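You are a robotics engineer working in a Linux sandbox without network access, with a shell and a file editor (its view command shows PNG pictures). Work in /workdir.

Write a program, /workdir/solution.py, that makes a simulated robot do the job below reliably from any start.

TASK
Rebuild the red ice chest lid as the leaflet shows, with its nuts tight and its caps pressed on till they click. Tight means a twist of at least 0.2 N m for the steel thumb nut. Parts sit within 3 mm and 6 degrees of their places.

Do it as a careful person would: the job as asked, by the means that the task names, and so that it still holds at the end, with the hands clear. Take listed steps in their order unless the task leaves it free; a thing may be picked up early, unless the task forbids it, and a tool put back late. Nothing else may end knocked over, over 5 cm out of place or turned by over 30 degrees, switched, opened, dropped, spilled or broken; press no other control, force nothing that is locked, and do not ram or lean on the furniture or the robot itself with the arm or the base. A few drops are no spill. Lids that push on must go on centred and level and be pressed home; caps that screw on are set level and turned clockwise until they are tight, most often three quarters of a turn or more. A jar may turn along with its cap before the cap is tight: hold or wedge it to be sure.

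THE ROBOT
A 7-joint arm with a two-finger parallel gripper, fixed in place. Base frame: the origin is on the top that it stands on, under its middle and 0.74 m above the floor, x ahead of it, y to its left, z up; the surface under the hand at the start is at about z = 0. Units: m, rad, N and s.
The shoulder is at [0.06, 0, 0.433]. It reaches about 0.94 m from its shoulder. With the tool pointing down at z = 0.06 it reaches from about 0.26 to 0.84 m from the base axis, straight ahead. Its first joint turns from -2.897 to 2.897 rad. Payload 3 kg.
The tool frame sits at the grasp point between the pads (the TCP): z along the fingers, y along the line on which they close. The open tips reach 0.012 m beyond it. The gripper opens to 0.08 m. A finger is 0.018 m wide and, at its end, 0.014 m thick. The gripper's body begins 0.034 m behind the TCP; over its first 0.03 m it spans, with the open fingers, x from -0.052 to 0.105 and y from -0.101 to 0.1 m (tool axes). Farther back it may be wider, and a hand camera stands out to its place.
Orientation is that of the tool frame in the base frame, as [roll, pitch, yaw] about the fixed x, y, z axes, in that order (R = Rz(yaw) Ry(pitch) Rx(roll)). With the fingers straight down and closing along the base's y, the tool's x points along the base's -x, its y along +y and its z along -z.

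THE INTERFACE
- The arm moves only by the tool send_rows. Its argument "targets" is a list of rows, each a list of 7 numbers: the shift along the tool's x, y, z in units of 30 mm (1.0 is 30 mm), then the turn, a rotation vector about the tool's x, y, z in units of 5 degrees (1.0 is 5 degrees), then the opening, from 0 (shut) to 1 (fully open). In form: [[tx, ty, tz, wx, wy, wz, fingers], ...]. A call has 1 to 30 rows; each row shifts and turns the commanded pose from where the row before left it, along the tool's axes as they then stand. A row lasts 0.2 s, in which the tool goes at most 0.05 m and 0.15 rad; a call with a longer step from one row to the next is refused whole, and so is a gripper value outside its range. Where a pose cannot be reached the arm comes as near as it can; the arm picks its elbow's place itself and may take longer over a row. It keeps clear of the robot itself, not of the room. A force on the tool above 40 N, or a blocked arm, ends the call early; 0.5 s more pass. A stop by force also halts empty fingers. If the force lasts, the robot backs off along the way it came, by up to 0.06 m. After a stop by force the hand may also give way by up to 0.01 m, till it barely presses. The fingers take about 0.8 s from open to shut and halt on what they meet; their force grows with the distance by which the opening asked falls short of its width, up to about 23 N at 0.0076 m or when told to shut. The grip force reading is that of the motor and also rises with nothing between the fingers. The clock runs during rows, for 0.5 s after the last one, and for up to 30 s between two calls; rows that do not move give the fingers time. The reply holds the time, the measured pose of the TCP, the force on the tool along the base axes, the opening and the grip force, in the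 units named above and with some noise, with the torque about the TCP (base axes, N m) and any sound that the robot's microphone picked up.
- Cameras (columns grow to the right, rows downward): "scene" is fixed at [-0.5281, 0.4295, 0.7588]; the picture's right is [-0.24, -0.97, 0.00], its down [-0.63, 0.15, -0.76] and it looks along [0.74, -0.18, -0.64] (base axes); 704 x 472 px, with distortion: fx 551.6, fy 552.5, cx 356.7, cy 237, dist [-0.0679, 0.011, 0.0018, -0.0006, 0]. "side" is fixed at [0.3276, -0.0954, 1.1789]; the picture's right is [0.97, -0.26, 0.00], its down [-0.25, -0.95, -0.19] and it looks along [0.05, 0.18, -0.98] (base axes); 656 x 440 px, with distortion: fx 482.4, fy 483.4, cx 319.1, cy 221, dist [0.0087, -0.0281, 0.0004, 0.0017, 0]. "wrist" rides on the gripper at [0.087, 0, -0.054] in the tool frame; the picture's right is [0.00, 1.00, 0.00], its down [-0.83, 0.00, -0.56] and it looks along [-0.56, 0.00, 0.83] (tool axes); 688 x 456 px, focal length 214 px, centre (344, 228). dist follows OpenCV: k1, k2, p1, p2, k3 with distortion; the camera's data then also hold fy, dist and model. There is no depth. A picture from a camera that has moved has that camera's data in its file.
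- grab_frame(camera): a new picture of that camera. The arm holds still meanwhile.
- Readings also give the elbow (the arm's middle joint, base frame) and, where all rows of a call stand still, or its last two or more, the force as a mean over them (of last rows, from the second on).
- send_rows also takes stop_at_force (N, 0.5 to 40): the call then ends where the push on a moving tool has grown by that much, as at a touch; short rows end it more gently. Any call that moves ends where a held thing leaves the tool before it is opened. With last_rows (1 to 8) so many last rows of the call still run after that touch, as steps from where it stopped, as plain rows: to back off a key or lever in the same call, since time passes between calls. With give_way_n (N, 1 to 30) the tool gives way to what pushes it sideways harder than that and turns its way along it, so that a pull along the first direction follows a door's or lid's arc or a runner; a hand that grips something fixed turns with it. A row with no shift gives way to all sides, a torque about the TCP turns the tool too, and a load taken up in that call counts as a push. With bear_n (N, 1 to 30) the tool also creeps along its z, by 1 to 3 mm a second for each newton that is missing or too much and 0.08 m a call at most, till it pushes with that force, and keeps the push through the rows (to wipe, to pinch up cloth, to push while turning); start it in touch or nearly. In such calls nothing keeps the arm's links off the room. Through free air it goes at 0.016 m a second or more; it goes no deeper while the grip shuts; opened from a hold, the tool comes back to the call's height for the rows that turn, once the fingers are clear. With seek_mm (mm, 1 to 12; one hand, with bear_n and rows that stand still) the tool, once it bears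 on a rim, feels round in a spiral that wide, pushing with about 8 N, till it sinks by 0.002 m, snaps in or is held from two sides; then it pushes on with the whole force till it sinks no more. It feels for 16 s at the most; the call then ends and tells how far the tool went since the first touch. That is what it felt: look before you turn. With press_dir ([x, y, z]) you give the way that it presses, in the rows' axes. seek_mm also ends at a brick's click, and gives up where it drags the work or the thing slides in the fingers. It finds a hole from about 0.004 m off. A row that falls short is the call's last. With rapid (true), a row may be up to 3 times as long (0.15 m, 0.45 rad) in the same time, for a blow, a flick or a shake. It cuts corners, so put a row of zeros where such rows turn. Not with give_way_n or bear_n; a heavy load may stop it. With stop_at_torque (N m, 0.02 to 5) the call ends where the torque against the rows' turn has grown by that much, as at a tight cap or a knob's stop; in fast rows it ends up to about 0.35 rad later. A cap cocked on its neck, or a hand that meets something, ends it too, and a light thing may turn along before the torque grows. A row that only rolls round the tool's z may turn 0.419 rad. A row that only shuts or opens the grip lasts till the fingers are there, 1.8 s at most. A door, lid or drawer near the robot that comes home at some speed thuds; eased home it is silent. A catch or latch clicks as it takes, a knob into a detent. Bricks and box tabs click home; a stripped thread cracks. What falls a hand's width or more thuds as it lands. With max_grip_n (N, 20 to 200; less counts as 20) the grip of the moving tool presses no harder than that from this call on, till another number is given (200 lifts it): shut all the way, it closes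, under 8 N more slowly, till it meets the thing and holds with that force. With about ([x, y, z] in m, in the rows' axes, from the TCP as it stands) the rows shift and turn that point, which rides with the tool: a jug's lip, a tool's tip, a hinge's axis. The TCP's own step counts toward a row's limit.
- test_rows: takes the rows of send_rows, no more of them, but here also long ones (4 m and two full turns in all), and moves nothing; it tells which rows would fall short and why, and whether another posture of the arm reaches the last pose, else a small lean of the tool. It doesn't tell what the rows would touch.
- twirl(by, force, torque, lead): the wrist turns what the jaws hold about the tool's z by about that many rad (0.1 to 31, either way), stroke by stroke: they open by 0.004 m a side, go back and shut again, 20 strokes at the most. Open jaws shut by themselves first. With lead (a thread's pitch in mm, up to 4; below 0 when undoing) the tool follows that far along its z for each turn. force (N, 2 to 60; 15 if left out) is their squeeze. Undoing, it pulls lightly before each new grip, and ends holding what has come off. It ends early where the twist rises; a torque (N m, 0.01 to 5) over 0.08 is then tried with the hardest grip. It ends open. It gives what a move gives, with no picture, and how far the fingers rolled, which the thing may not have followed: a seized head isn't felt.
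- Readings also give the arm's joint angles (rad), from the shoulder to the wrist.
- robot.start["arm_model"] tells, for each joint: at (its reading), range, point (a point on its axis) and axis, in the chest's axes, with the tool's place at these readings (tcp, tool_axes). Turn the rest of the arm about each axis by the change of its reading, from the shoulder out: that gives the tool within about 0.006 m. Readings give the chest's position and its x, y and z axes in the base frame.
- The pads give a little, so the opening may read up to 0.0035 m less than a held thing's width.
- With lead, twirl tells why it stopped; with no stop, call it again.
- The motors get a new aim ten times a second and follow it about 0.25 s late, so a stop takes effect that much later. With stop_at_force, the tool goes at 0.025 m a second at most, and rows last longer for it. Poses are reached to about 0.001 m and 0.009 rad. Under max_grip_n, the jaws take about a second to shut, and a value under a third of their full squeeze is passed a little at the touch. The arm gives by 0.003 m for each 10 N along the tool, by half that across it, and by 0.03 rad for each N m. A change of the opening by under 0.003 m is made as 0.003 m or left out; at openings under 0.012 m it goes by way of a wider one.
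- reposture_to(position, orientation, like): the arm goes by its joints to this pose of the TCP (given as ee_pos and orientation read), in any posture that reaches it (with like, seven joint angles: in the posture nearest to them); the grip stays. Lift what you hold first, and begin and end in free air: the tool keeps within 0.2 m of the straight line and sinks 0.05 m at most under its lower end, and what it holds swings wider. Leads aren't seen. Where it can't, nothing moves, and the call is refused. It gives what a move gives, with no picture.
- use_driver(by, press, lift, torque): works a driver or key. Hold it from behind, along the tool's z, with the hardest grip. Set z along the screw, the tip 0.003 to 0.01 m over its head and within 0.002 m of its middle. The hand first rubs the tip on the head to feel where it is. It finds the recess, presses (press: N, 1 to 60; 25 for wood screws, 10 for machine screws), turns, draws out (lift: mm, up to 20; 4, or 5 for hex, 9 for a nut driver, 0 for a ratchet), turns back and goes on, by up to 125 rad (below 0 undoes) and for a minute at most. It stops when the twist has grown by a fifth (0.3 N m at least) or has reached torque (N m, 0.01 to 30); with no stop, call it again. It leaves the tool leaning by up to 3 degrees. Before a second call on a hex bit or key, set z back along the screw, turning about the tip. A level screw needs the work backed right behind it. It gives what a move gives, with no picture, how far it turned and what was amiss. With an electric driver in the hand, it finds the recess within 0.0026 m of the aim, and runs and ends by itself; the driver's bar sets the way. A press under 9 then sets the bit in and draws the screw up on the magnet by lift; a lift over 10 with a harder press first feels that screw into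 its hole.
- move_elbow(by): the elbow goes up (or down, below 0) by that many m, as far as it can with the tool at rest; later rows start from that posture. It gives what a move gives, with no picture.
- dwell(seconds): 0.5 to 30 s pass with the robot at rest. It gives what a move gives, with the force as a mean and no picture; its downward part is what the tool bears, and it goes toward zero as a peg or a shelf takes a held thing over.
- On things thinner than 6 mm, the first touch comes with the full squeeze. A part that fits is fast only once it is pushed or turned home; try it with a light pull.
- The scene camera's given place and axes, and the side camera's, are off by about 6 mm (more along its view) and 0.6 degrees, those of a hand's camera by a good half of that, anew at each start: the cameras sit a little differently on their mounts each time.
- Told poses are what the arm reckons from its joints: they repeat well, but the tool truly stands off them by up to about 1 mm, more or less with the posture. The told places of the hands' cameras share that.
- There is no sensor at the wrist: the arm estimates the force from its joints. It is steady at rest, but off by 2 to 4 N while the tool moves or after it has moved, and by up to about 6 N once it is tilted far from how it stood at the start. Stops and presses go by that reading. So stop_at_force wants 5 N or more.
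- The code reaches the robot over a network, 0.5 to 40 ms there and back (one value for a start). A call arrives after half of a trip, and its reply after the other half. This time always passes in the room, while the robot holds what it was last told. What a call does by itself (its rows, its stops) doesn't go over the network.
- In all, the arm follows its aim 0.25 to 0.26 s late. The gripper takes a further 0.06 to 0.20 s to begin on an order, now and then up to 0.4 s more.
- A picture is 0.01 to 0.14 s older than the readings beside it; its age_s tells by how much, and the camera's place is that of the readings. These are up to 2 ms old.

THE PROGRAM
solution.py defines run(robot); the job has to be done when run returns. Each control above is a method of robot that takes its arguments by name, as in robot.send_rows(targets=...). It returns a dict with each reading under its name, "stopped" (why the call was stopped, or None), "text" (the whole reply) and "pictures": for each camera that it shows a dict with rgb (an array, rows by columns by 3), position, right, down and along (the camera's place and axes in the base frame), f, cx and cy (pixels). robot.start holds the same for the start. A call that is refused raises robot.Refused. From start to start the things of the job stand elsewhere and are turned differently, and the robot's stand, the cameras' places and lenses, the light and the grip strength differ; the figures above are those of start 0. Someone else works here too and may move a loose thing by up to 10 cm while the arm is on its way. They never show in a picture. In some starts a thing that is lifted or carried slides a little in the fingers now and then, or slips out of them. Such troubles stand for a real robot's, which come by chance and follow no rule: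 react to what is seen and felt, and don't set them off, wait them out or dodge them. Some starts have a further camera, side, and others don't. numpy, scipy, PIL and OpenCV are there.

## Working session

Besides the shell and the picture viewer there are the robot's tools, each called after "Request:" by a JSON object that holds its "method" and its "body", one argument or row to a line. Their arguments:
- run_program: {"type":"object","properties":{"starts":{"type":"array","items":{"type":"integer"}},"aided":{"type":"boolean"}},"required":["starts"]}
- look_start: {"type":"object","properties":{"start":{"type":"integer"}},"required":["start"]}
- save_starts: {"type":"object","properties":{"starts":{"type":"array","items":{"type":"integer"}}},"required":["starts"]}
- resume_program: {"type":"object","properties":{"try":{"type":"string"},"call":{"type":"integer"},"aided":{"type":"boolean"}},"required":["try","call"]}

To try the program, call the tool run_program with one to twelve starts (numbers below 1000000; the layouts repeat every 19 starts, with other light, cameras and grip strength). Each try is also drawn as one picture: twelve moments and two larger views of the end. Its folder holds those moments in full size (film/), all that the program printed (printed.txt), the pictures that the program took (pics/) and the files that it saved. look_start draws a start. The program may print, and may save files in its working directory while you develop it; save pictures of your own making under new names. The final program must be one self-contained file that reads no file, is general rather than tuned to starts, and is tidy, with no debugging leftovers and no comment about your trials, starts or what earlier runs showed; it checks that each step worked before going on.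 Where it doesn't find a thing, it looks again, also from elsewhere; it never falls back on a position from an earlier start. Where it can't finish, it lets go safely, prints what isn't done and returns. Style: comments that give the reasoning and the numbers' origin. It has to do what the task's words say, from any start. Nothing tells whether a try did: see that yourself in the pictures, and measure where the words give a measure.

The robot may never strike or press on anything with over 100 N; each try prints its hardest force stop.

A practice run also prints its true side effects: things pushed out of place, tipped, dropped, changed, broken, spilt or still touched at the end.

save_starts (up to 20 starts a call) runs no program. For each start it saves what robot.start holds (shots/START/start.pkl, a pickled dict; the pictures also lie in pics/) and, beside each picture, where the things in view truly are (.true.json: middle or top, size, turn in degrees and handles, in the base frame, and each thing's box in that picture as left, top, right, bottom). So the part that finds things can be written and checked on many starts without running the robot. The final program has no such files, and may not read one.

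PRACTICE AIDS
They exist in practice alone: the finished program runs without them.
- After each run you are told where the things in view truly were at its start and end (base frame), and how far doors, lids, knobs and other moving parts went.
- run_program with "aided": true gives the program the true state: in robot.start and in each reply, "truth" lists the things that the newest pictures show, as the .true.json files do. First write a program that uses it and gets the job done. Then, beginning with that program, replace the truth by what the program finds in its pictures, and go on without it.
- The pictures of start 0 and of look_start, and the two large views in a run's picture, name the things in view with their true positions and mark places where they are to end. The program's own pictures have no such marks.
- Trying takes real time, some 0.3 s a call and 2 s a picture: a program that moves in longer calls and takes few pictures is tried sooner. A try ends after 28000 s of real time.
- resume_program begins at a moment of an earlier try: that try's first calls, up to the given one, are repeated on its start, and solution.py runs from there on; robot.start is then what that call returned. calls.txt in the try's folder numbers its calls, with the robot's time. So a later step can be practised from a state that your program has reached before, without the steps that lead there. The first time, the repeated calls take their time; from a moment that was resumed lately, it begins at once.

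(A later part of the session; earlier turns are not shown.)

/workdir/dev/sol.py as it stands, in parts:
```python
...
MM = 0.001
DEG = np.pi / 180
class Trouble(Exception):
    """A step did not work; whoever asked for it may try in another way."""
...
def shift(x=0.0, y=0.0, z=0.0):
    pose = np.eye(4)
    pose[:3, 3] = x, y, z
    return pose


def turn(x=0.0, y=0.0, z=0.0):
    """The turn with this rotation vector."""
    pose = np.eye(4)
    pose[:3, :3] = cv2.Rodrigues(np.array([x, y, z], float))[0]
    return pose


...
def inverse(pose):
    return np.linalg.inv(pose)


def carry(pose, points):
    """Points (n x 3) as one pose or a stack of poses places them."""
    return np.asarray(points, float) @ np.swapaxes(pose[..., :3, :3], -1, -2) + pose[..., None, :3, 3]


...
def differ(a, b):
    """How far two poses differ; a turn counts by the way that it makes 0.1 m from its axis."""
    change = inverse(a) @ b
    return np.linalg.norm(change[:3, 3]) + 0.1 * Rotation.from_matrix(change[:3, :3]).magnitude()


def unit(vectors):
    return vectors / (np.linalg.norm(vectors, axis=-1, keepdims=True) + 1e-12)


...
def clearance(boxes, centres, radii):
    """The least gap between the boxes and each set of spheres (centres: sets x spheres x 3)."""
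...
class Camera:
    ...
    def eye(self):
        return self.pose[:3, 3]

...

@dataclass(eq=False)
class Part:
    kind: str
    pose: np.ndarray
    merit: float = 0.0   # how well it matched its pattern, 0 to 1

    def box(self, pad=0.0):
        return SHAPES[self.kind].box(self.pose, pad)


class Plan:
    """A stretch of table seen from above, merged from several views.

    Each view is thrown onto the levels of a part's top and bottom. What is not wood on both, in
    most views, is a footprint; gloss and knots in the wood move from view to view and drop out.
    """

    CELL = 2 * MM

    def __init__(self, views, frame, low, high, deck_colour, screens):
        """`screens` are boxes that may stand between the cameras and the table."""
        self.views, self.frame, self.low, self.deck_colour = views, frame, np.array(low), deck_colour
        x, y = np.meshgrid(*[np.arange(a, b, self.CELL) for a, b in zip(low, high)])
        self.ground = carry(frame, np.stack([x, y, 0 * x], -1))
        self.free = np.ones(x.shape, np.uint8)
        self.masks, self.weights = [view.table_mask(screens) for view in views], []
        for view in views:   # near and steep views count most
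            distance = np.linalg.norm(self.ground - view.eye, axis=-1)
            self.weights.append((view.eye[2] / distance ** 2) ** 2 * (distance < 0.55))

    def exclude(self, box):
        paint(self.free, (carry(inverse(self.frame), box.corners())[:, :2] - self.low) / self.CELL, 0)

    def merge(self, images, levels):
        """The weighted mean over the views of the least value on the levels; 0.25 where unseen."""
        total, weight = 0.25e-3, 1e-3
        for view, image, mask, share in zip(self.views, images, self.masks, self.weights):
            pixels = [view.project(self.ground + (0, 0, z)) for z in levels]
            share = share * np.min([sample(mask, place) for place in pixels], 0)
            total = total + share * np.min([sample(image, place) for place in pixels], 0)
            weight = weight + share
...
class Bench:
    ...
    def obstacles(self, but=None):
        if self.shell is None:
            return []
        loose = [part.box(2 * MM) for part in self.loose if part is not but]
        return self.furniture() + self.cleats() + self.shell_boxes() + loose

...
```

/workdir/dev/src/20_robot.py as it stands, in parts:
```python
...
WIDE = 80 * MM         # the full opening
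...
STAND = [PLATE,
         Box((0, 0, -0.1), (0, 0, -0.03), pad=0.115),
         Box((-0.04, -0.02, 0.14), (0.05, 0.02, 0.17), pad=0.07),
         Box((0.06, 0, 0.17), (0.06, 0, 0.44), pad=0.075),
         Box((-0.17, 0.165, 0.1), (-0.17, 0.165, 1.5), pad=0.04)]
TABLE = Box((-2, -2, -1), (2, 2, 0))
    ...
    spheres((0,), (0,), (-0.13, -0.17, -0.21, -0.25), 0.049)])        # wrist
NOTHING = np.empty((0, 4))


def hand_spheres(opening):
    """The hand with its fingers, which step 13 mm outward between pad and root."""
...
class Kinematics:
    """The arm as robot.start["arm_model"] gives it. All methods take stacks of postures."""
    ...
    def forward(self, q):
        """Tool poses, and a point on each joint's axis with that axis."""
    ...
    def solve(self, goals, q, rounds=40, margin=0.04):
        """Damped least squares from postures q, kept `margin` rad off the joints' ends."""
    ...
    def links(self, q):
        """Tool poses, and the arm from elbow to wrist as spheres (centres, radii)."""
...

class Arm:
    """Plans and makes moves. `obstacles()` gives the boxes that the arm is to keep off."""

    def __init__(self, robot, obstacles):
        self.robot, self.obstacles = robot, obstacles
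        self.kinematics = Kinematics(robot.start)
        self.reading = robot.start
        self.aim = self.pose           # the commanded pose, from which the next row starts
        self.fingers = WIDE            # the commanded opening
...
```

```bash
cd /workdir; cp -r dev/src dev/src_v2; python3 - <<'E'
p='dev/src/20_robot.py'; s=open(p).read()
i=s.index('class Arm:')
s=s[:i]+'''@dataclass(eq=False)
class Way:
    """Tool poses that rows will join, from free air to the work, and the posture at the first."""
    cost: float
    poses: np.ndarray
    posture: np.ndarray
    choice: int = 0   # which of several ends it leads to


class Arm:
    """Plans and makes moves. `obstacles()` gives the boxes that the arm is to keep off."""

    def __init__(self, robot, obstacles):
        self.robot, self.obstacles = robot, obstacles
        self.kinematics = Kinematics(robot.start)
        self.reading = robot.start
        self.aim = self.pose      # the commanded pose, from which the next row starts
        self.fingers = WIDE       # the commanded opening
        self.load = NOTHING       # spheres round what is held, in the tool frame
        self.vain = []            # poses that the arm failed to get to
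        self.snaps = 0            # how many the microphone has picked up

    @property
    def pose(self):
        pose = shift(*self.reading["ee_pos"])
        pose[:3, :3] = Rotation.from_euler("xyz", self.reading["orientation"]).as_matrix()
        return pose

    @property
    def joints(self):
        return np.array(self.reading["joint angles"])

    @property
    def opening(self):
        return self.reading["opening"]

    def told(self, words):
        return words in self.reading["text"]

    def call(self, control, **arguments):
        try:
            self.reading = getattr(self.robot, control)(**arguments)
        except self.robot.Refused as refusal:
            raise Trouble(f"{control} was refused: {refusal}") from None
        self.snaps += self.told("snap")
        return self.reading["stopped"]

    # -- planning --

    def hand_gap(self, poses, opening, boxes, load=NOTHING, table=True):
        shape = np.vstack([hand_spheres(opening), load])
        return clearance(boxes + STAND + [TABLE] * table, carry(poses, shape[:, :3]), shape[:, 3])

    def gap(self, q, opening, boxes, load=NOTHING):
        """The least gap between the whole arm, in each posture, and everything else."""
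        poses, centres, radii = self.kinematics.links(q)
        return np.minimum(self.hand_gap(poses, opening, boxes, load), clearance(boxes + STAND + [TABLE], centres, radii))

    def postures(self, ways, opening, boxes, load=NOTHING):
        """For each way (poses that rows will join), the best posture at its first pose and its cost.

        The cost is infinite where the arm cannot follow the way clear of the boxes.
        """
        ways = np.array(ways)
        best, cost = np.zeros((len(ways), 7)), np.full(len(ways), np.inf)
        free = np.flatnonzero((self.hand_gap(ways, opening, boxes, load) > 0).all(1))
        if len(free):
            seeds = np.array([self.kinematics.seeds(ways[i, -1]) for i in free])
            owner, q = np.repeat(free, seeds.shape[1]), seeds.reshape(-1, 7)
            # Solve the last pose first, as it is the tightest, and walk back from there.
            room = np.full(len(q), np.inf)
            for k in reversed(range(ways.shape[1])):
                if len(q):
                    last = k == ways.shape[1] - 1
                    new, good = self.kinematics.solve(ways[owner, k], q, 40 if last else 12)
                    good &= last | (np.abs(new - q).max(1) < 1.2)
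                    good[good] = self.gap(new[good], opening, boxes, load) > 0
                    room = np.minimum(room, np.minimum(new - self.kinematics.low, self.kinematics.high - new).min(1))
                    owner, q, room = owner[good], new[good], room[good]
            # An upright elbow and a straight wrist, well off the joints' ends, track rows best.
            # The robot refuses many postures with the elbow far out or the wrist turned over.
            swing, wrist = np.abs(q[:, 2]), np.abs(q[:, 4])
            price = (0.3 * swing + 0.3 * wrist + 4 * np.maximum(0, 0.2 - room) + 0.05 * np.abs(q - self.joints).sum(1)
                     + 3 * np.maximum(0, swing - 0.9) + 2 * ((wrist > 1.7) & (q[:, 5] < -0.12)))
            for i, posture, amount in zip(owner, q, price):
                if amount < cost[i]:
                    best[i], cost[i] = posture, amount
        for pose in self.vain:
            cost[free] += [3 * any(differ(pose, ways[i, k]) < 0.02 for k in (0, -1)) for i in free]
        return best, cost

    def way_in(self, ends, opening, boxes, load, height, prices=0.0):
        """The cheapest way down to one of the tool poses `ends` from `height` above it, or None.

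        It leads straight down if it can; under the stand's plate it comes in from the side.
        """
        ends = np.array(ends)
        costs = self.postures(ends[:, None], opening, boxes)[1] + prices
        usable = [k for k in np.argsort(costs) if np.isfinite(costs[k])]
        for far in (0, 0.04, 0.08, 0.13, 0.2) if usable else ():
            # The side leg's heights clear the table, the cleats, small parts, the foam or the studs.
            moves = [(far * np.cos(angle), far * np.sin(angle), low * MM) for angle in np.arange(0, 360, 30) * DEG
                     for low in (5, 15, 22, 35, 46) if low * MM < height] if far else [(0, 0, height)]
            options = list(product(usable[:3] if far else usable, moves))
            corners = np.array([((x, y, height), (x, y, low), (0, 0, low), (0, 0, 0)) for _, (x, y, low) in options])
            steps = np.linspace(corners[:, :-1], corners[:, 1:], 6, endpoint=False, axis=2).reshape(-1, 18, 3)
            poses = np.repeat(ends[[k for k, _ in options], None], 19, 1)
            poses[:, :18, :3, 3] += steps
            gaps = self.hand_gap(poses[:, :13], opening, boxes, load)
            free = (gaps.min(1) > 0) & (gaps[:, 0] > 6 * MM)
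            free[free] = self.hand_gap(poses[free, 13:], opening, [], load, table=False).min(1, initial=1) > 0
            order = sorted(np.flatnonzero(free), key=lambda i: -gaps[i].min())[:30]
            if order:
                postures, prizes = self.postures(poses[order][:, (0, 6, 12, 15, 18)], opening, boxes)
                prizes += 4 * far + 100 * np.maximum(0, 6 * MM - gaps[order].min(1))
                prizes += np.broadcast_to(prices, len(ends))[[options[i][0] for i in order]]
                best = prizes.argmin()
                if np.isfinite(prizes[best]):
                    corners = (0, 6, 12, 18) if far else (0, 18)
                    return Way(prizes[best], poses[order[best], corners], postures[best], options[order[best]][0])
        return None

    def rolling_room(self, q, opening, boxes):
        """How far the last joint can turn back and forth from a posture, in steps of 10 degrees."""
        room = []
        for way in (-1, 1):
            turned = q + way * np.arange(1, 31)[:, None] * np.eye(7)[6] * 10 * DEG
            free = (turned[:, 6] > self.kinematics.low[6] + 0.05) & (turned[:, 6] < self.kinematics.high[6] - 0.05)
            free &= self.hand_gap(self.kinematics.forward(turned)[0], opening, boxes) > 0
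            room.append(int(np.argmin(np.append(free, False))))
        return room

    def route(self, goal):
        """Postures that lead to the goal posture by straight joint moves in free air."""
        boxes, start = self.obstacles(), self.joints
        ends = np.array([start, goal])
        slack = self.gap(ends, self.opening, boxes, self.load) - 2 * MM

        def free(a, b):
            """Keep 15 mm off, except near an end that is itself closer to something."""
            q = np.linspace(a, b, 3 + int(np.abs(b - a).max() / 0.03))
            poses = self.kinematics.forward(q)[0]
            away = np.abs(q[:, None] - ends).max(-1)
            needed = np.minimum(0.015, (slack + 0.02 * away).min(1))
            sinks = min(poses[0, 2, 3], poses[-1, 2, 3]) - poses[:, 2, 3].min()
            return sinks < 0.04 and all((self.gap(q[k::4], self.opening, boxes, self.load) >= needed[k::4]).all()
                                        for k in (2, 0, 1, 3) if k < len(q))

        if free(start, goal):
            return [goal]
        # Otherwise go by postures above and beside the two ends, the nearest that will do.
        moves = [(0, 0, up) for up in (0.03, 0.07, 0.12, 0.2, 0.3)]
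        moves += [(far * np.cos(angle), far * np.sin(angle), up) for far, up, angle in
                  product((0.08, 0.18), (0.02, 0.07, 0.18), np.arange(0, 360, 60) * DEG)]
        moves.sort(key=lambda move: np.hypot(*move[:2]) + move[2])
        stops = []
        for q, pose in zip(ends, self.kinematics.forward(ends)[0]):
            found, good = self.kinematics.solve(np.array([shift(*move) @ pose for move in moves]),
                                                np.tile(q, (len(moves), 1)), 20)
            good &= self.gap(found, self.opening, boxes, self.load) > 0.015
            stops.append([q] + [stop for stop in found[good] if free(q, stop)])
        pairs = sorted(product(range(len(stops[0])), range(len(stops[1]))), key=sum)[1:]
        for i, j in pairs[:400]:
            if free(stops[0][i], stops[1][j]):
                return [stops[0][i]] * (i > 0) + [stops[1][j]] * (j > 0) + [goal]
        # Last, by an upright posture 0.45 m out and 0.4 m up, where the hand can turn freely.
        for share in (0.5, 0.0, 1.0):
            middle = start + (goal - start) * share
            middle = np.array([middle[0] + middle[2], -0.25, 0, 2.4, 0, 1.0, middle[6] + 0.7 * middle[4]])
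            middle = np.clip(middle, self.kinematics.low + 0.1, self.kinematics.high - 0.1)
            ways = [next((k for k, stop in enumerate(side) if free(stop, middle)), None) for side in stops]
            if None not in ways:
                i, j = ways
                return [stops[0][i]] * (i > 0) + [middle] + [stops[1][j]] * (j > 0) + [goal]
        raise Trouble("no free way for the arm")

    # -- moving --

    def reposture(self, goal, q):
        stopped = self.call("reposture_to", position=goal[:3, 3].tolist(), like=q.tolist(),
                            orientation=Rotation.from_matrix(goal[:3, :3]).as_euler("xyz").tolist())
        self.aim = self.pose if stopped else goal
        return stopped

    def leg(self, goal, q):
        """One straight joint move. Close to its stand the robot refuses these, but still follows rows."""
        try:
            return self.reposture(goal, q)
        except Trouble:
            between = np.linspace(self.joints, q, 2 + int(np.abs(q - self.joints).max() / 0.2))[1:]
            stopped = self.move(*self.kinematics.forward(between)[0][:-1], goal, step=0.04)
            return self.reposture(goal, q) if stopped == OUT_OF_REACH else stopped

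    def travel(self, pose, posture):
        """Go to a pose in free air."""
        try:
            steps, last = [], self.joints
            for stop in self.route(posture):
                # Short legs keep the tool near the straight line, as reposture_to demands.
                legs = 1 + int(np.abs(stop - last)[:4].max() / 1.1)
                steps += list(np.linspace(last, stop, legs + 1)[1:])
                last = stop
            for q, goal in zip(steps, [*self.kinematics.forward(np.array(steps))[0][:-1], pose]):
                if stopped := self.leg(goal, q):
                    raise Trouble(f"the arm was stopped on its way: {stopped}")
        except Trouble:
            if not self.told("left the tool"):
                self.vain.append(pose)
            raise

    def row(self, start, goal):
        change = inverse(start) @ goal
        twist = Rotation.from_matrix(change[:3, :3]).as_rotvec()
        return [*(change[:3, 3] / 0.03).tolist(), *(twist / (5 * DEG)).tolist(), self.fingers / WIDE]

    def send(self, poses, **options):
        """Send one row for each pose; gives the reason if the tool did not get to the last."""
        for first in range(0, len(poses), 30):
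            some = poses[first:first + 30]
            stopped = self.call("send_rows", targets=list(map(self.row, [self.aim] + some, some)), **options)
            if self.told("row's line"):   # after a touch, the commanded pose is as far along as the tool got
                way = unit(some[-1][:3, 3] - self.aim[:3, 3])
                self.aim = shift(*way * (way @ (self.pose[:3, 3] - self.aim[:3, 3]))) @ self.aim
            elif stopped or self.told(OUT_OF_REACH):
                self.aim = self.pose
                stopped = stopped or (OUT_OF_REACH if differ(self.pose, some[-1]) > 2 * MM else None)
            else:
                self.aim = some[-1]
            if stopped:
                return stopped
        return None

    def move(self, *goals, step=0.025, **options):
        """Go straight through the poses, `step` m and 0.12 rad a row at most."""
        poses = []
        for start, goal in zip((self.aim,) + goals, goals):
            way = goal[:3, 3] - start[:3, 3]
            twist = Rotation.from_matrix(start[:3, :3].T @ goal[:3, :3]).as_rotvec()
            count = 1 + int(max(np.linalg.norm(way) / step, np.linalg.norm(twist) / 0.12))
            poses += [shift(*way * share) @ start @ turn(*twist * share) for share in np.arange(1, count + 1) / count]
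        return self.send(poses, **options)

    def rolling(self, start, angle):
        """Poses that roll the tool about its z; rows that do nothing else may turn 0.419 rad each."""
        count = 1 + int(abs(angle) / 0.4)
        return [start @ turn(z=angle * k / count) for k in range(1, count + 1)]

    def roll(self, angle, sink=0.0, **options):
        """Go `sink` along the fingers, then roll."""
        start = self.aim @ shift(z=sink)
        return self.send([start] * bool(sink) + self.rolling(start, angle), **options)

    def can_roll(self, angle):
        poses = self.rolling(self.aim, angle)
        rows = list(map(self.row, [self.aim] + poses, poses))
        return "every row is in reach" in self.robot.test_rows(targets=rows)["text"]

    def set_fingers(self, opening, **options):
        self.fingers = float(np.clip(opening, 0, WIDE))
        self.call("send_rows", targets=[[0] * 6 + [self.fingers / WIDE]], **options)

'''
s=s.replace("NOTHING = np.empty((0, 4))\n",'NOTHING = np.empty((0, 4))\nOUT_OF_REACH = "out of reach"\n')
open(p,'w').write(s)
E
grep -h "out of reach" runs/0*/log.txt | cut -c1-400 | head -5; grep -h -o "heard: [a-z ]*" runs/0*/log.txt | sort | uniq -c; grep -h -o "<<.*>>" runs/01[789]*/log.txt | sed -E 's/[-0-9.]+/N/g' | sort | uniq -c | sort -rn | head -30
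```

```text
141 t209 send_rows [-19.9, -0.0, 3.3, 0.0, 0.0, 0.0, 20.0, 1] -> [0.1207, 0.268, 0.0585] F [-1.2, 2.0, 0.6] T [-0.15, -0.01, -0.03] op 0.0196 0.0 <<out of reach, approached as far as the arm can: row 1 (row 1: the arm would meet the robot's body; short by 0.008 m and 0.0 rad)>>
      6 heard: snap 
    358 <<stops so far: N, the hardest at N N>>
     46 <<stopped in row N: the force on the tool changed by as much as was asked; the commanded pose now lies on the row's line, as far along as the tool got>>
     25 <<stopped in row N: the held thing left the tool; the commanded pose is now the measured one>>
     15 <<stopped in row N: the torque grew by the amount asked; the commanded pose is now the measured one>>
     14 <<stops so far: N, the hardest at N N | stopped in row N: the force on the tool changed by as much as was asked; the commanded pose now lies on the row's line, as far along as the tool got>>
      7 <<fingers rolled: N | strokes: N | stopped: the twist at the wrist rose to the torque asked for>>
      6 <<stops so far: N, the hardest at N N | stopped in row N: the torque grew by the amount asked; the commanded pose is now the measured one>>
      6 <<heard: snap | stopped in row N: the force on the tool changed by as much as was asked; the commanded pose now lies on the row's line, as far along as the tool got>>
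      6 <<fingers rolled: N | strokes: N>>
      3 <<stops so far: N, the hardest at N N | stopped in row N: the held thing left the tool; the commanded pose is now the measured one>>
      3 <<stops so far: N, the hardest at N N | fingers rolled: N | strokes: N | stopped: the twist at the wrist rose to the torque asked for>>
      2 <<the tool went since the first touch: [N, N, N]>>
      2 <<the tool went since the first touch: [N, N, N] | stops so far: N, the hardest at N N | stopped in row N: it sank and bears again, or is held from two sides; the commanded pose is now the measured one>>
      2 <<the tool went since the first touch: [N, N, N] | stopped in row N: it sank and bears again, or is held from two sides; the commanded pose is now the measured one>>
      2 <<stops so far: N, the hardest at N N | stopped in row N: the force on the tool passed its limit at N N (the readings are from after the stop); the commanded pose is now the measured one>>
      1 <<stops so far: N, the hardest at N N | stopped: the held thing left the tool; the commanded pose is now the measured one>>
      1 <<stops so far: N, the hardest at N N | fingers rolled: N | strokes: N>>
      1 <<stopped: the held thing left the tool; the commanded pose is now the measured one>>
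      1 <<out of reach, approached as far as the arm can: row N (row N: the arm would meet the robot's body; short by N m and N rad)>>
```

```bash
cd /workdir; ls; ls dev dev/src; wc -l dev/src/*; cat dev/build.sh; cat dev/src/00_head.py dev/src/10_geometry.py
```

```text
dev
pics
runs
shots
solution.py
start0
starts.txt
dev:
base0.py
build.sh
cam.py
coarse0.py
data.py
fit0.py
inhand.py
lg.sh
m1.py
m2.py
m3.py
mont.py
pp.py
show.py
sol.py
src
src_v2
t_cal.py
t_carve.py
t_close.py
t_det.py
t_dims.py
t_feas.py
t_foam.py
t_held.py
t_held2.py
t_lay.py
t_leaf.py
t_liner.py
t_liner2.py
t_pick.py
t_shell.py
tail_log.py
tail_run.py
tail_survey.py
twist.py
wallview.py
x.py
x_cap.py
x_carry.py
x_nut.py

dev/src:
00_head.py
10_geometry.py
20_robot.py
30_shapes.py
40_vision.py
45_finding.py
50_bench.py
60_hands.py
70_job.py
   35 dev/src/00_head.py
  103 dev/src/10_geometry.py
  374 dev/src/20_robot.py
  165 dev/src/30_shapes.py
  262 dev/src/40_vision.py
   90 dev/src/45_finding.py
  320 dev/src/50_bench.py
  204 dev/src/60_hands.py
  250 dev/src/70_job.py
 1803 total
#!/bin/bash
# build.sh [tail.py ...] : concatenates the sources (and optional development tails) into solution.py
cd /workdir; cat dev/src/*.py > dev/sol.py; cat dev/sol.py "$@" > solution.py; python3 -c "import ast;ast.parse(open('solution.py').read())"
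"""Rebuild the ice chest lid in the order of its leaflet."""
from dataclasses import dataclass, field
from functools import cached_property
from itertools import product

import cv2
import numpy as np
from scipy.ndimage import binary_erosion, binary_fill_holes, gaussian_filter1d
from scipy.optimize import least_squares
from scipy.spatial.transform import Rotation

MM = 0.001
DEG = np.pi / 180


class Trouble(Exception):
    """A step did not work; whoever asked for it may try in another way."""


class Missing(Trouble):
    """A part is not at the place (a pose) where it was thought to be, or its place is not known."""

    def __init__(self, message, place=None):
        super().__init__(message)
        self.place = place


def note(*words):  #DEV
    pass  #DEV


def say(*words):
    print(*words)


# ---------------------------------------------------------------------------
# Geometry. Poses are 4 x 4 matrices, in the base frame unless named otherwise.
# ---------------------------------------------------------------------------

def shift(x=0.0, y=0.0, z=0.0):
    pose = np.eye(4)
    pose[:3, 3] = x, y, z
    return pose


def turn(x=0.0, y=0.0, z=0.0):
    """The turn with this rotation vector."""
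    pose = np.eye(4)
    pose[:3, :3] = cv2.Rodrigues(np.array([x, y, z], float))[0]
    return pose


def level(x, y, yaw, z=0.0):
    return shift(x, y, z) @ turn(z=yaw)


def nudge(six):
    """A small change of pose from three shifts and a rotation vector."""
    return shift(*six[:3]) @ turn(*six[3:6])


def inverse(pose):
    return np.linalg.inv(pose)


def carry(pose, points):
    """Points (n x 3) as one pose or a stack of poses places them."""
    return np.asarray(points, float) @ np.swapaxes(pose[..., :3, :3], -1, -2) + pose[..., None, :3, 3]


def heading(pose):
    return np.arctan2(pose[1, 0], pose[0, 0])


def wrap(angle, period=2 * np.pi):
    return (angle + period / 2) % period - period / 2


def apart(a, b):
    """Distance between two poses as seen from above."""
    return np.linalg.norm(a[:2, 3] - b[:2, 3])


def differ(a, b):
    """How far two poses differ; a turn counts by the way that it makes 0.1 m from its axis."""
    change = inverse(a) @ b
    return np.linalg.norm(change[:3, 3]) + 0.1 * Rotation.from_matrix(change[:3, :3]).magnitude()


def unit(vectors):
    return vectors / (np.linalg.norm(vectors, axis=-1, keepdims=True) + 1e-12)


def lattice(*axes):
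    return np.array(list(product(*axes)), float)


class Box:
    """A block from corner `low` to corner `high` in a frame, grown on all sides by `pad`."""

    def __init__(self, low, high, frame=np.eye(4), pad=0.0):
        low, high = np.array(low, float), np.array(high, float)
        self.frame = frame @ shift(*(low + high) / 2)
        self.half, self.pad = (high - low) / 2, pad

    def local(self, points):
        return (points - self.frame[:3, 3]) @ self.frame[:3, :3]

    def corners(self):
        return carry(self.frame, lattice((-1, 1), (-1, 1), (-1, 1)) * (self.half + self.pad))

    def distance(self, points):
        out = np.abs(self.local(points)) - self.half
        return np.linalg.norm(np.maximum(out, 0), axis=-1) + np.minimum(out.max(-1), 0) - self.pad

    def hides(self, eye, points):
        """Whether the block lies between the eye and each point."""
        start = self.local(eye)
        way = self.local(points) - start
        way = np.where(np.abs(way) < 1e-9, 1e-9, way)
        half = self.half + self.pad
        a, b = (-half - start) / way, (half - start) / way
        enter, leave = np.minimum(a, b).max(-1), np.maximum(a, b).min(-1)
        return (enter < leave) & (leave > 0) & (enter < 1)


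def clearance(boxes, centres, radii):
    """The least gap between the boxes and each set of spheres (centres: sets x spheres x 3)."""
    gap = np.full(centres.shape[:-2], 0.1)
    middle = centres.mean(-2)
    span = (np.linalg.norm(centres - middle[..., None, :], axis=-1) + radii).max(-1)
    for box in boxes:
        near = box.distance(middle) - span < gap
        if near.any():
            gap[near] = np.minimum(gap[near], (box.distance(centres[near]) - radii).min(-1))
    return gap
```

```bash
cd /workdir; cat dev/src/20_robot.py
```

```text
# ---------------------------------------------------------------------------
# The robot: its shape, its kinematics and its moves.
# ---------------------------------------------------------------------------

DOWN = turn(x=np.pi)   # fingers straight down, the hand camera on the frame's +x side
TIP = 12 * MM          # the fingertips reach this far beyond the TCP
FINGER = 9 * MM        # half a finger's width
WIDE = 80 * MM         # the full opening
AXIS = np.array([0.06, 0.0])  # where the first joint's axis stands

# The robot's own stand, measured in the fixed cameras' pictures: the plate that overhangs the
# table, the foot under it, the arm's base with its column, and the pole on the plate's corner.
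PLATE = Box((-0.2, -0.13, 0.07), (0.15, 0.21, 0.1), pad=3 * MM)
STAND = [PLATE,
         Box((0, 0, -0.1), (0, 0, -0.03), pad=0.115),
         Box((-0.04, -0.02, 0.14), (0.05, 0.02, 0.17), pad=0.07),
         Box((0.06, 0, 0.17), (0.06, 0, 0.44), pad=0.075),
         Box((-0.17, 0.165, 0.1), (-0.17, 0.165, 1.5), pad=0.04)]
TABLE = Box((-2, -2, -1), (2, 2, 0))


def spheres(xs, ys, zs, radius):
    return np.array([(*centre, radius) for centre in product(xs, ys, zs)])


# The hand without its fingers as spheres (x, y, z, radius) in the tool frame: the task's figures,
# refined from side views of the hand, with 2 to 3 mm to spare.
HAND = np.vstack([
    spheres((-0.013, 0.013), np.linspace(-0.094, 0.094, 13), (-0.042,), 0.011),
    spheres((0,), np.linspace(-0.082, 0.082, 9), (-0.06, -0.088), 0.028),
    spheres((-0.044,), (-0.009, 0.009), (-0.048, -0.068), 0.012),     # box on the hand's back
    spheres((0.092,), (0,), (-0.061,), 0.021),                        # camera
    spheres((0.04, 0.06), (0,), (-0.08,), 0.016),                     # its bracket
    spheres((-0.015, 0.015), (-0.068,), (-0.127,), 0.026),            # guiding grip
    spheres((0,), (0,), (-0.13, -0.17, -0.21, -0.25), 0.049)])        # wrist
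NOTHING = np.empty((0, 4))
OUT_OF_REACH = "out of reach"


def hand_spheres(opening):
    """The hand with its fingers, which step 13 mm outward between pad and root."""
    y = opening / 2 + np.array([3, 11]) * MM
    sides = np.r_[y, -y]
    return np.vstack([HAND,
                      spheres((-6 * MM, 6 * MM), sides, (9 * MM, 2 * MM, -5 * MM), 3 * MM),
                      spheres((0,), np.array([-1, 1]) * (opening / 2 + 0.014), (-0.014,), 0.009),
                      spheres((0,), np.array([-1, 1]) * (opening / 2 + 0.019), (-0.027,), 0.011)])


class Kinematics:
    """The arm as robot.start["arm_model"] gives it. All methods take stacks of postures."""

    def __init__(self, start):
        model, chest = start["arm_model"], np.array(start["chest position"])
        self.home = np.array(model["at"])
        self.low, self.high = np.array(model["range"]).T
        self.points = np.array(model["point"]) + chest
        self.axes = unit(np.array(model["axis"]))
        self.tool = shift(*(np.array(model["tcp"]) + chest))
        self.tool[:3, :3] = Rotation.from_matrix(np.array(model["tool_axes"]).T).as_matrix()
        self.cross = [np.cross(np.eye(3), axis) for axis in self.axes]

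    def forward(self, q):
        """Tool poses, and a point on each joint's axis with that axis."""
        pose = np.tile(np.eye(4), (len(q), 1, 1))
        points, axes = np.empty((2, len(q), 7, 3))
        for j, k in enumerate(self.cross):
            axes[:, j] = pose[:, :3, :3] @ self.axes[j]
            points[:, j] = pose[:, :3, :3] @ self.points[j] + pose[:, :3, 3]
            angle = (q[:, j] - self.home[j])[:, None, None]
            pose[:, :3, :3] = pose[:, :3, :3] @ (np.eye(3) + np.sin(angle) * k + (1 - np.cos(angle)) * (k @ k))
            pose[:, :3, 3] = points[:, j] - pose[:, :3, :3] @ self.points[j]
        return pose @ self.tool, points, axes

    def solve(self, goals, q, rounds=40, margin=0.04):
        """Damped least squares from postures q, kept `margin` rad off the joints' ends."""
        low, high = self.low + margin, self.high - margin
        q = np.clip(q, low, high)
        for _ in range(rounds):
            pose, points, axes = self.forward(q)
            twist = Rotation.from_matrix(goals[:, :3, :3] @ pose[:, :3, :3].swapaxes(1, 2)).as_rotvec()
            error = np.hstack([goals[:, :3, 3] - pose[:, :3, 3], 0.3 * twist])
            jacobian = np.concatenate([np.cross(axes, pose[:, None, :3, 3] - points), 0.3 * axes], -1)
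            if np.abs(error).max() < 0.05 * MM:
                break
            for _ in range(2):  # the second pass leaves out the joints that push against their ends
                square = jacobian.swapaxes(1, 2) @ jacobian + 2e-4 * np.eye(6)
                step = (jacobian @ np.linalg.solve(square, error[..., None]))[..., 0]
                stuck = ((q <= low) & (step < 0)) | ((q >= high) & (step > 0))
                jacobian = jacobian * ~stuck[..., None]
            step /= np.maximum(1, np.abs(step).max(1, keepdims=True) / 0.4)
            q = np.clip(q + step, low, high)
        return q, np.abs(error).max(1) < 0.5 * MM

    def seeds(self, goal):
        """Starting postures for a pose: the elbow up, then swung to either side."""
        azimuth = np.arctan2(goal[1, 3] - AXIS[1], goal[0, 3] - AXIS[0])
        roll = wrap(azimuth - np.arctan2(goal[1, 1], goal[0, 1]) + np.pi / 2 + 0.8) - 0.8
        rows = []
        for swing, wrist in ((0, 0), (0.5, -0.9), (-0.5, 0.9), (0.9, -1.6), (-0.9, 1.6), (0, 1.4), (0, -1.4)):
            rows.append([azimuth - swing, 0.6, swing, 2.4, wrist, 0.5, wrap(roll - 0.7 * wrist + 0.8) - 0.8])
        return np.array(rows)

    def links(self, q):
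        """Tool poses, and the arm from elbow to wrist as spheres (centres, radii)."""
        pose, points, axes = self.forward(q)
        elbow, wrist, flange = points[:, 3], points[:, 5], points[:, 6]
        along, bulge = axes[:, 4], axes[:, 5]
        centres = [wrist, (wrist + flange) / 2, wrist + 0.075 * bulge, wrist + 0.07 * bulge - 0.09 * along,
                   wrist + 0.035 * bulge - 0.18 * along, wrist - 0.27 * along, elbow]
        return pose, np.stack(centres, 1), np.array([0.06, 0.05, 0.058, 0.05, 0.055, 0.065, 0.1])


@dataclass(eq=False)
class Way:
    """Tool poses that rows will join, from free air to the work, and the posture at the first."""
    cost: float
    poses: np.ndarray
    posture: np.ndarray
    choice: int = 0   # which of several ends it leads to


class Arm:
    """Plans and makes moves. `obstacles()` gives the boxes that the arm is to keep off."""

    def __init__(self, robot, obstacles):
        self.robot, self.obstacles = robot, obstacles
        self.kinematics = Kinematics(robot.start)
        self.reading = robot.start
        self.aim = self.pose      # the commanded pose, from which the next row starts
        self.fingers = WIDE       # the commanded opening
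        self.load = NOTHING       # spheres round what is held, in the tool frame
        self.vain = []            # poses that the arm failed to get to
        self.snaps = 0            # how many the microphone has picked up

    @property
    def pose(self):
        pose = shift(*self.reading["ee_pos"])
        pose[:3, :3] = Rotation.from_euler("xyz", self.reading["orientation"]).as_matrix()
        return pose

    @property
    def joints(self):
        return np.array(self.reading["joint angles"])

    @property
    def opening(self):
        return self.reading["opening"]

    def told(self, words):
        return words in self.reading["text"]

    def call(self, control, **arguments):
        try:
            self.reading = getattr(self.robot, control)(**arguments)
        except self.robot.Refused as refusal:
            raise Trouble(f"{control} was refused: {refusal}") from None
        self.snaps += self.told("snap")
        return self.reading["stopped"]

    # -- planning --

    def hand_gap(self, poses, opening, boxes, load=NOTHING, table=True):
        shape = np.vstack([hand_spheres(opening), load])
        return clearance(boxes + STAND + [TABLE] * table, carry(poses, shape[:, :3]), shape[:, 3])

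    def gap(self, q, opening, boxes, load=NOTHING):
        """The least gap between the whole arm, in each posture, and everything else."""
        poses, centres, radii = self.kinematics.links(q)
        return np.minimum(self.hand_gap(poses, opening, boxes, load), clearance(boxes + STAND + [TABLE], centres, radii))

    def postures(self, ways, opening, boxes, load=NOTHING):
        """For each way (poses that rows will join), the best posture at its first pose and its cost.

        The cost is infinite where the arm cannot follow the way clear of the boxes.
        """
        ways = np.array(ways)
        best, cost = np.zeros((len(ways), 7)), np.full(len(ways), np.inf)
        free = np.flatnonzero((self.hand_gap(ways, opening, boxes, load) > 0).all(1))
        if len(free):
            seeds = np.array([self.kinematics.seeds(ways[i, -1]) for i in free])
            owner, q = np.repeat(free, seeds.shape[1]), seeds.reshape(-1, 7)
            # Solve the last pose first, as it is the tightest, and walk back from there.
            room = np.full(len(q), np.inf)
            for k in reversed(range(ways.shape[1])):
                if len(q):
                    last = k == ways.shape[1] - 1
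                    new, good = self.kinematics.solve(ways[owner, k], q, 40 if last else 12)
                    good &= last | (np.abs(new - q).max(1) < 1.2)
                    good[good] = self.gap(new[good], opening, boxes, load) > 0
                    room = np.minimum(room, np.minimum(new - self.kinematics.low, self.kinematics.high - new).min(1))
                    owner, q, room = owner[good], new[good], room[good]
            # An upright elbow and a straight wrist, well off the joints' ends, track rows best.
            # The robot refuses many postures with the elbow far out or the wrist turned over.
            swing, wrist = np.abs(q[:, 2]), np.abs(q[:, 4])
            price = (0.3 * swing + 0.3 * wrist + 4 * np.maximum(0, 0.2 - room) + 0.05 * np.abs(q - self.joints).sum(1)
                     + 3 * np.maximum(0, swing - 0.9) + 2 * ((wrist > 1.7) & (q[:, 5] < -0.12)))
            for i, posture, amount in zip(owner, q, price):
                if amount < cost[i]:
                    best[i], cost[i] = posture, amount
        for pose in self.vain:
            cost[free] += [3 * any(differ(pose, ways[i, k]) < 0.02 for k in (0, -1)) for i in free]
        return best, cost

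    def way_in(self, ends, opening, boxes, load, height, prices=0.0):
        """The cheapest way down to one of the tool poses `ends` from `height` above it, or None.

        It leads straight down if it can; under the stand's plate it comes in from the side.
        """
        ends = np.array(ends)
        costs = self.postures(ends[:, None], opening, boxes)[1] + prices
        usable = [k for k in np.argsort(costs) if np.isfinite(costs[k])]
        for far in (0, 0.04, 0.08, 0.13, 0.2) if usable else ():
            # The side leg's heights clear the table, the cleats, small parts, the foam or the studs.
            moves = [(far * np.cos(angle), far * np.sin(angle), low * MM) for angle in np.arange(0, 360, 30) * DEG
                     for low in (5, 15, 22, 35, 46) if low * MM < height] if far else [(0, 0, height)]
            options = list(product(usable[:3] if far else usable, moves))
            corners = np.array([((x, y, height), (x, y, low), (0, 0, low), (0, 0, 0)) for _, (x, y, low) in options])
            steps = np.linspace(corners[:, :-1], corners[:, 1:], 6, endpoint=False, axis=2).reshape(-1, 18, 3)
            poses = np.repeat(ends[[k for k, _ in options], None], 19, 1)
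            poses[:, :18, :3, 3] += steps
            gaps = self.hand_gap(poses[:, :13], opening, boxes, load)
            free = (gaps.min(1) > 0) & (gaps[:, 0] > 6 * MM)
            free[free] = self.hand_gap(poses[free, 13:], opening, [], load, table=False).min(1, initial=1) > 0
            order = sorted(np.flatnonzero(free), key=lambda i: -gaps[i].min())[:30]
            if order:
                postures, prizes = self.postures(poses[order][:, (0, 6, 12, 15, 18)], opening, boxes)
                prizes += 4 * far + 100 * np.maximum(0, 6 * MM - gaps[order].min(1))
                prizes += np.broadcast_to(prices, len(ends))[[options[i][0] for i in order]]
                best = prizes.argmin()
                if np.isfinite(prizes[best]):
                    corners = (0, 6, 12, 18) if far else (0, 18)
                    return Way(prizes[best], poses[order[best], corners], postures[best], options[order[best]][0])
        return None

    def rolling_room(self, q, opening, boxes):
        """How far the last joint can turn back and forth from a posture, in steps of 10 degrees."""
        room = []
        for way in (-1, 1):
            turned = q + way * np.arange(1, 31)[:, None] * np.eye(7)[6] * 10 * DEG
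            free = (turned[:, 6] > self.kinematics.low[6] + 0.05) & (turned[:, 6] < self.kinematics.high[6] - 0.05)
            free &= self.hand_gap(self.kinematics.forward(turned)[0], opening, boxes) > 0
            room.append(int(np.argmin(np.append(free, False))))
        return room

    def route(self, goal):
        """Postures that lead to the goal posture by straight joint moves in free air."""
        boxes, start = self.obstacles(), self.joints
        ends = np.array([start, goal])
        slack = self.gap(ends, self.opening, boxes, self.load) - 2 * MM

        def free(a, b):
            """Keep 15 mm off, except near an end that is itself closer to something."""
            q = np.linspace(a, b, 3 + int(np.abs(b - a).max() / 0.03))
            poses = self.kinematics.forward(q)[0]
            away = np.abs(q[:, None] - ends).max(-1)
            needed = np.minimum(0.015, (slack + 0.02 * away).min(1))
            sinks = min(poses[0, 2, 3], poses[-1, 2, 3]) - poses[:, 2, 3].min()
            return sinks < 0.04 and all((self.gap(q[k::4], self.opening, boxes, self.load) >= needed[k::4]).all()
                                        for k in (2, 0, 1, 3) if k < len(q))

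        if free(start, goal):
            return [goal]
        # Otherwise go by postures above and beside the two ends, the nearest that will do.
        moves = [(0, 0, up) for up in (0.03, 0.07, 0.12, 0.2, 0.3)]
        moves += [(far * np.cos(angle), far * np.sin(angle), up) for far, up, angle in
                  product((0.08, 0.18), (0.02, 0.07, 0.18), np.arange(0, 360, 60) * DEG)]
        moves.sort(key=lambda move: np.hypot(*move[:2]) + move[2])
        stops = []
        for q, pose in zip(ends, self.kinematics.forward(ends)[0]):
            found, good = self.kinematics.solve(np.array([shift(*move) @ pose for move in moves]),
                                                np.tile(q, (len(moves), 1)), 20)
            good &= self.gap(found, self.opening, boxes, self.load) > 0.015
            stops.append([q] + [stop for stop in found[good] if free(q, stop)])
        pairs = sorted(product(range(len(stops[0])), range(len(stops[1]))), key=sum)[1:]
        for i, j in pairs[:400]:
            if free(stops[0][i], stops[1][j]):
                return [stops[0][i]] * (i > 0) + [stops[1][j]] * (j > 0) + [goal]
        # Last, by an upright posture 0.45 m out and 0.4 m up, where the hand can turn freely.
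        for share in (0.5, 0.0, 1.0):
            middle = start + (goal - start) * share
            middle = np.array([middle[0] + middle[2], -0.25, 0, 2.4, 0, 1.0, middle[6] + 0.7 * middle[4]])
            middle = np.clip(middle, self.kinematics.low + 0.1, self.kinematics.high - 0.1)
            ways = [next((k for k, stop in enumerate(side) if free(stop, middle)), None) for side in stops]
            if None not in ways:
                i, j = ways
                return [stops[0][i]] * (i > 0) + [middle] + [stops[1][j]] * (j > 0) + [goal]
        raise Trouble("no free way for the arm")

    # -- moving --

    def reposture(self, goal, q):
        stopped = self.call("reposture_to", position=goal[:3, 3].tolist(), like=q.tolist(),
                            orientation=Rotation.from_matrix(goal[:3, :3]).as_euler("xyz").tolist())
        self.aim = self.pose if stopped else goal
        return stopped

    def leg(self, goal, q):
        """One straight joint move. Close to its stand the robot refuses these, but still follows rows."""
        try:
            return self.reposture(goal, q)
        except Trouble:
            between = np.linspace(self.joints, q, 2 + int(np.abs(q - self.joints).max() / 0.2))[1:]
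            stopped = self.move(*self.kinematics.forward(between)[0][:-1], goal, step=0.04)
            return self.reposture(goal, q) if stopped == OUT_OF_REACH else stopped

    def travel(self, pose, posture):
        """Go to a pose in free air."""
        try:
            steps, last = [], self.joints
            for stop in self.route(posture):
                # Short legs keep the tool near the straight line, as reposture_to demands.
                legs = 1 + int(np.abs(stop - last)[:4].max() / 1.1)
                steps += list(np.linspace(last, stop, legs + 1)[1:])
                last = stop
            for q, goal in zip(steps, [*self.kinematics.forward(np.array(steps))[0][:-1], pose]):
                if stopped := self.leg(goal, q):
                    raise Trouble(f"the arm was stopped on its way: {stopped}")
        except Trouble:
            if not self.told("left the tool"):
                self.vain.append(pose)
            raise

    def row(self, start, goal):
        change = inverse(start) @ goal
        twist = Rotation.from_matrix(change[:3, :3]).as_rotvec()
        return [*(change[:3, 3] / 0.03).tolist(), *(twist / (5 * DEG)).tolist(), self.fingers / WIDE]

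    def send(self, poses, **options):
        """Send one row for each pose; gives the reason if the tool did not get to the last."""
        for first in range(0, len(poses), 30):
            some = poses[first:first + 30]
            stopped = self.call("send_rows", targets=list(map(self.row, [self.aim] + some, some)), **options)
            if self.told("row's line"):   # after a touch, the commanded pose is as far along as the tool got
                way = unit(some[-1][:3, 3] - self.aim[:3, 3])
                self.aim = shift(*way * (way @ (self.pose[:3, 3] - self.aim[:3, 3]))) @ self.aim
            elif stopped or self.told(OUT_OF_REACH):
                self.aim = self.pose
                stopped = stopped or (OUT_OF_REACH if differ(self.pose, some[-1]) > 2 * MM else None)
            else:
                self.aim = some[-1]
            if stopped:
                return stopped
        return None

    def move(self, *goals, step=0.025, **options):
        """Go straight through the poses, `step` m and 0.12 rad a row at most."""
        poses = []
        for start, goal in zip((self.aim,) + goals, goals):
            way = goal[:3, 3] - start[:3, 3]
            twist = Rotation.from_matrix(start[:3, :3].T @ goal[:3, :3]).as_rotvec()
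            count = 1 + int(max(np.linalg.norm(way) / step, np.linalg.norm(twist) / 0.12))
            poses += [shift(*way * share) @ start @ turn(*twist * share) for share in np.arange(1, count + 1) / count]
        return self.send(poses, **options)

    def rolling(self, start, angle):
        """Poses that roll the tool about its z; rows that do nothing else may turn 0.419 rad each."""
        count = 1 + int(abs(angle) / 0.4)
        return [start @ turn(z=angle * k / count) for k in range(1, count + 1)]

    def roll(self, angle, sink=0.0, **options):
        """Go `sink` along the fingers, then roll."""
        start = self.aim @ shift(z=sink)
        return self.send([start] * bool(sink) + self.rolling(start, angle), **options)

    def can_roll(self, angle):
        poses = self.rolling(self.aim, angle)
        rows = list(map(self.row, [self.aim] + poses, poses))
        return "every row is in reach" in self.robot.test_rows(targets=rows)["text"]

    def set_fingers(self, opening, **options):
        self.fingers = float(np.clip(opening, 0, WIDE))
        self.call("send_rows", targets=[[0] * 6 + [self.fingers / WIDE]], **options)
```

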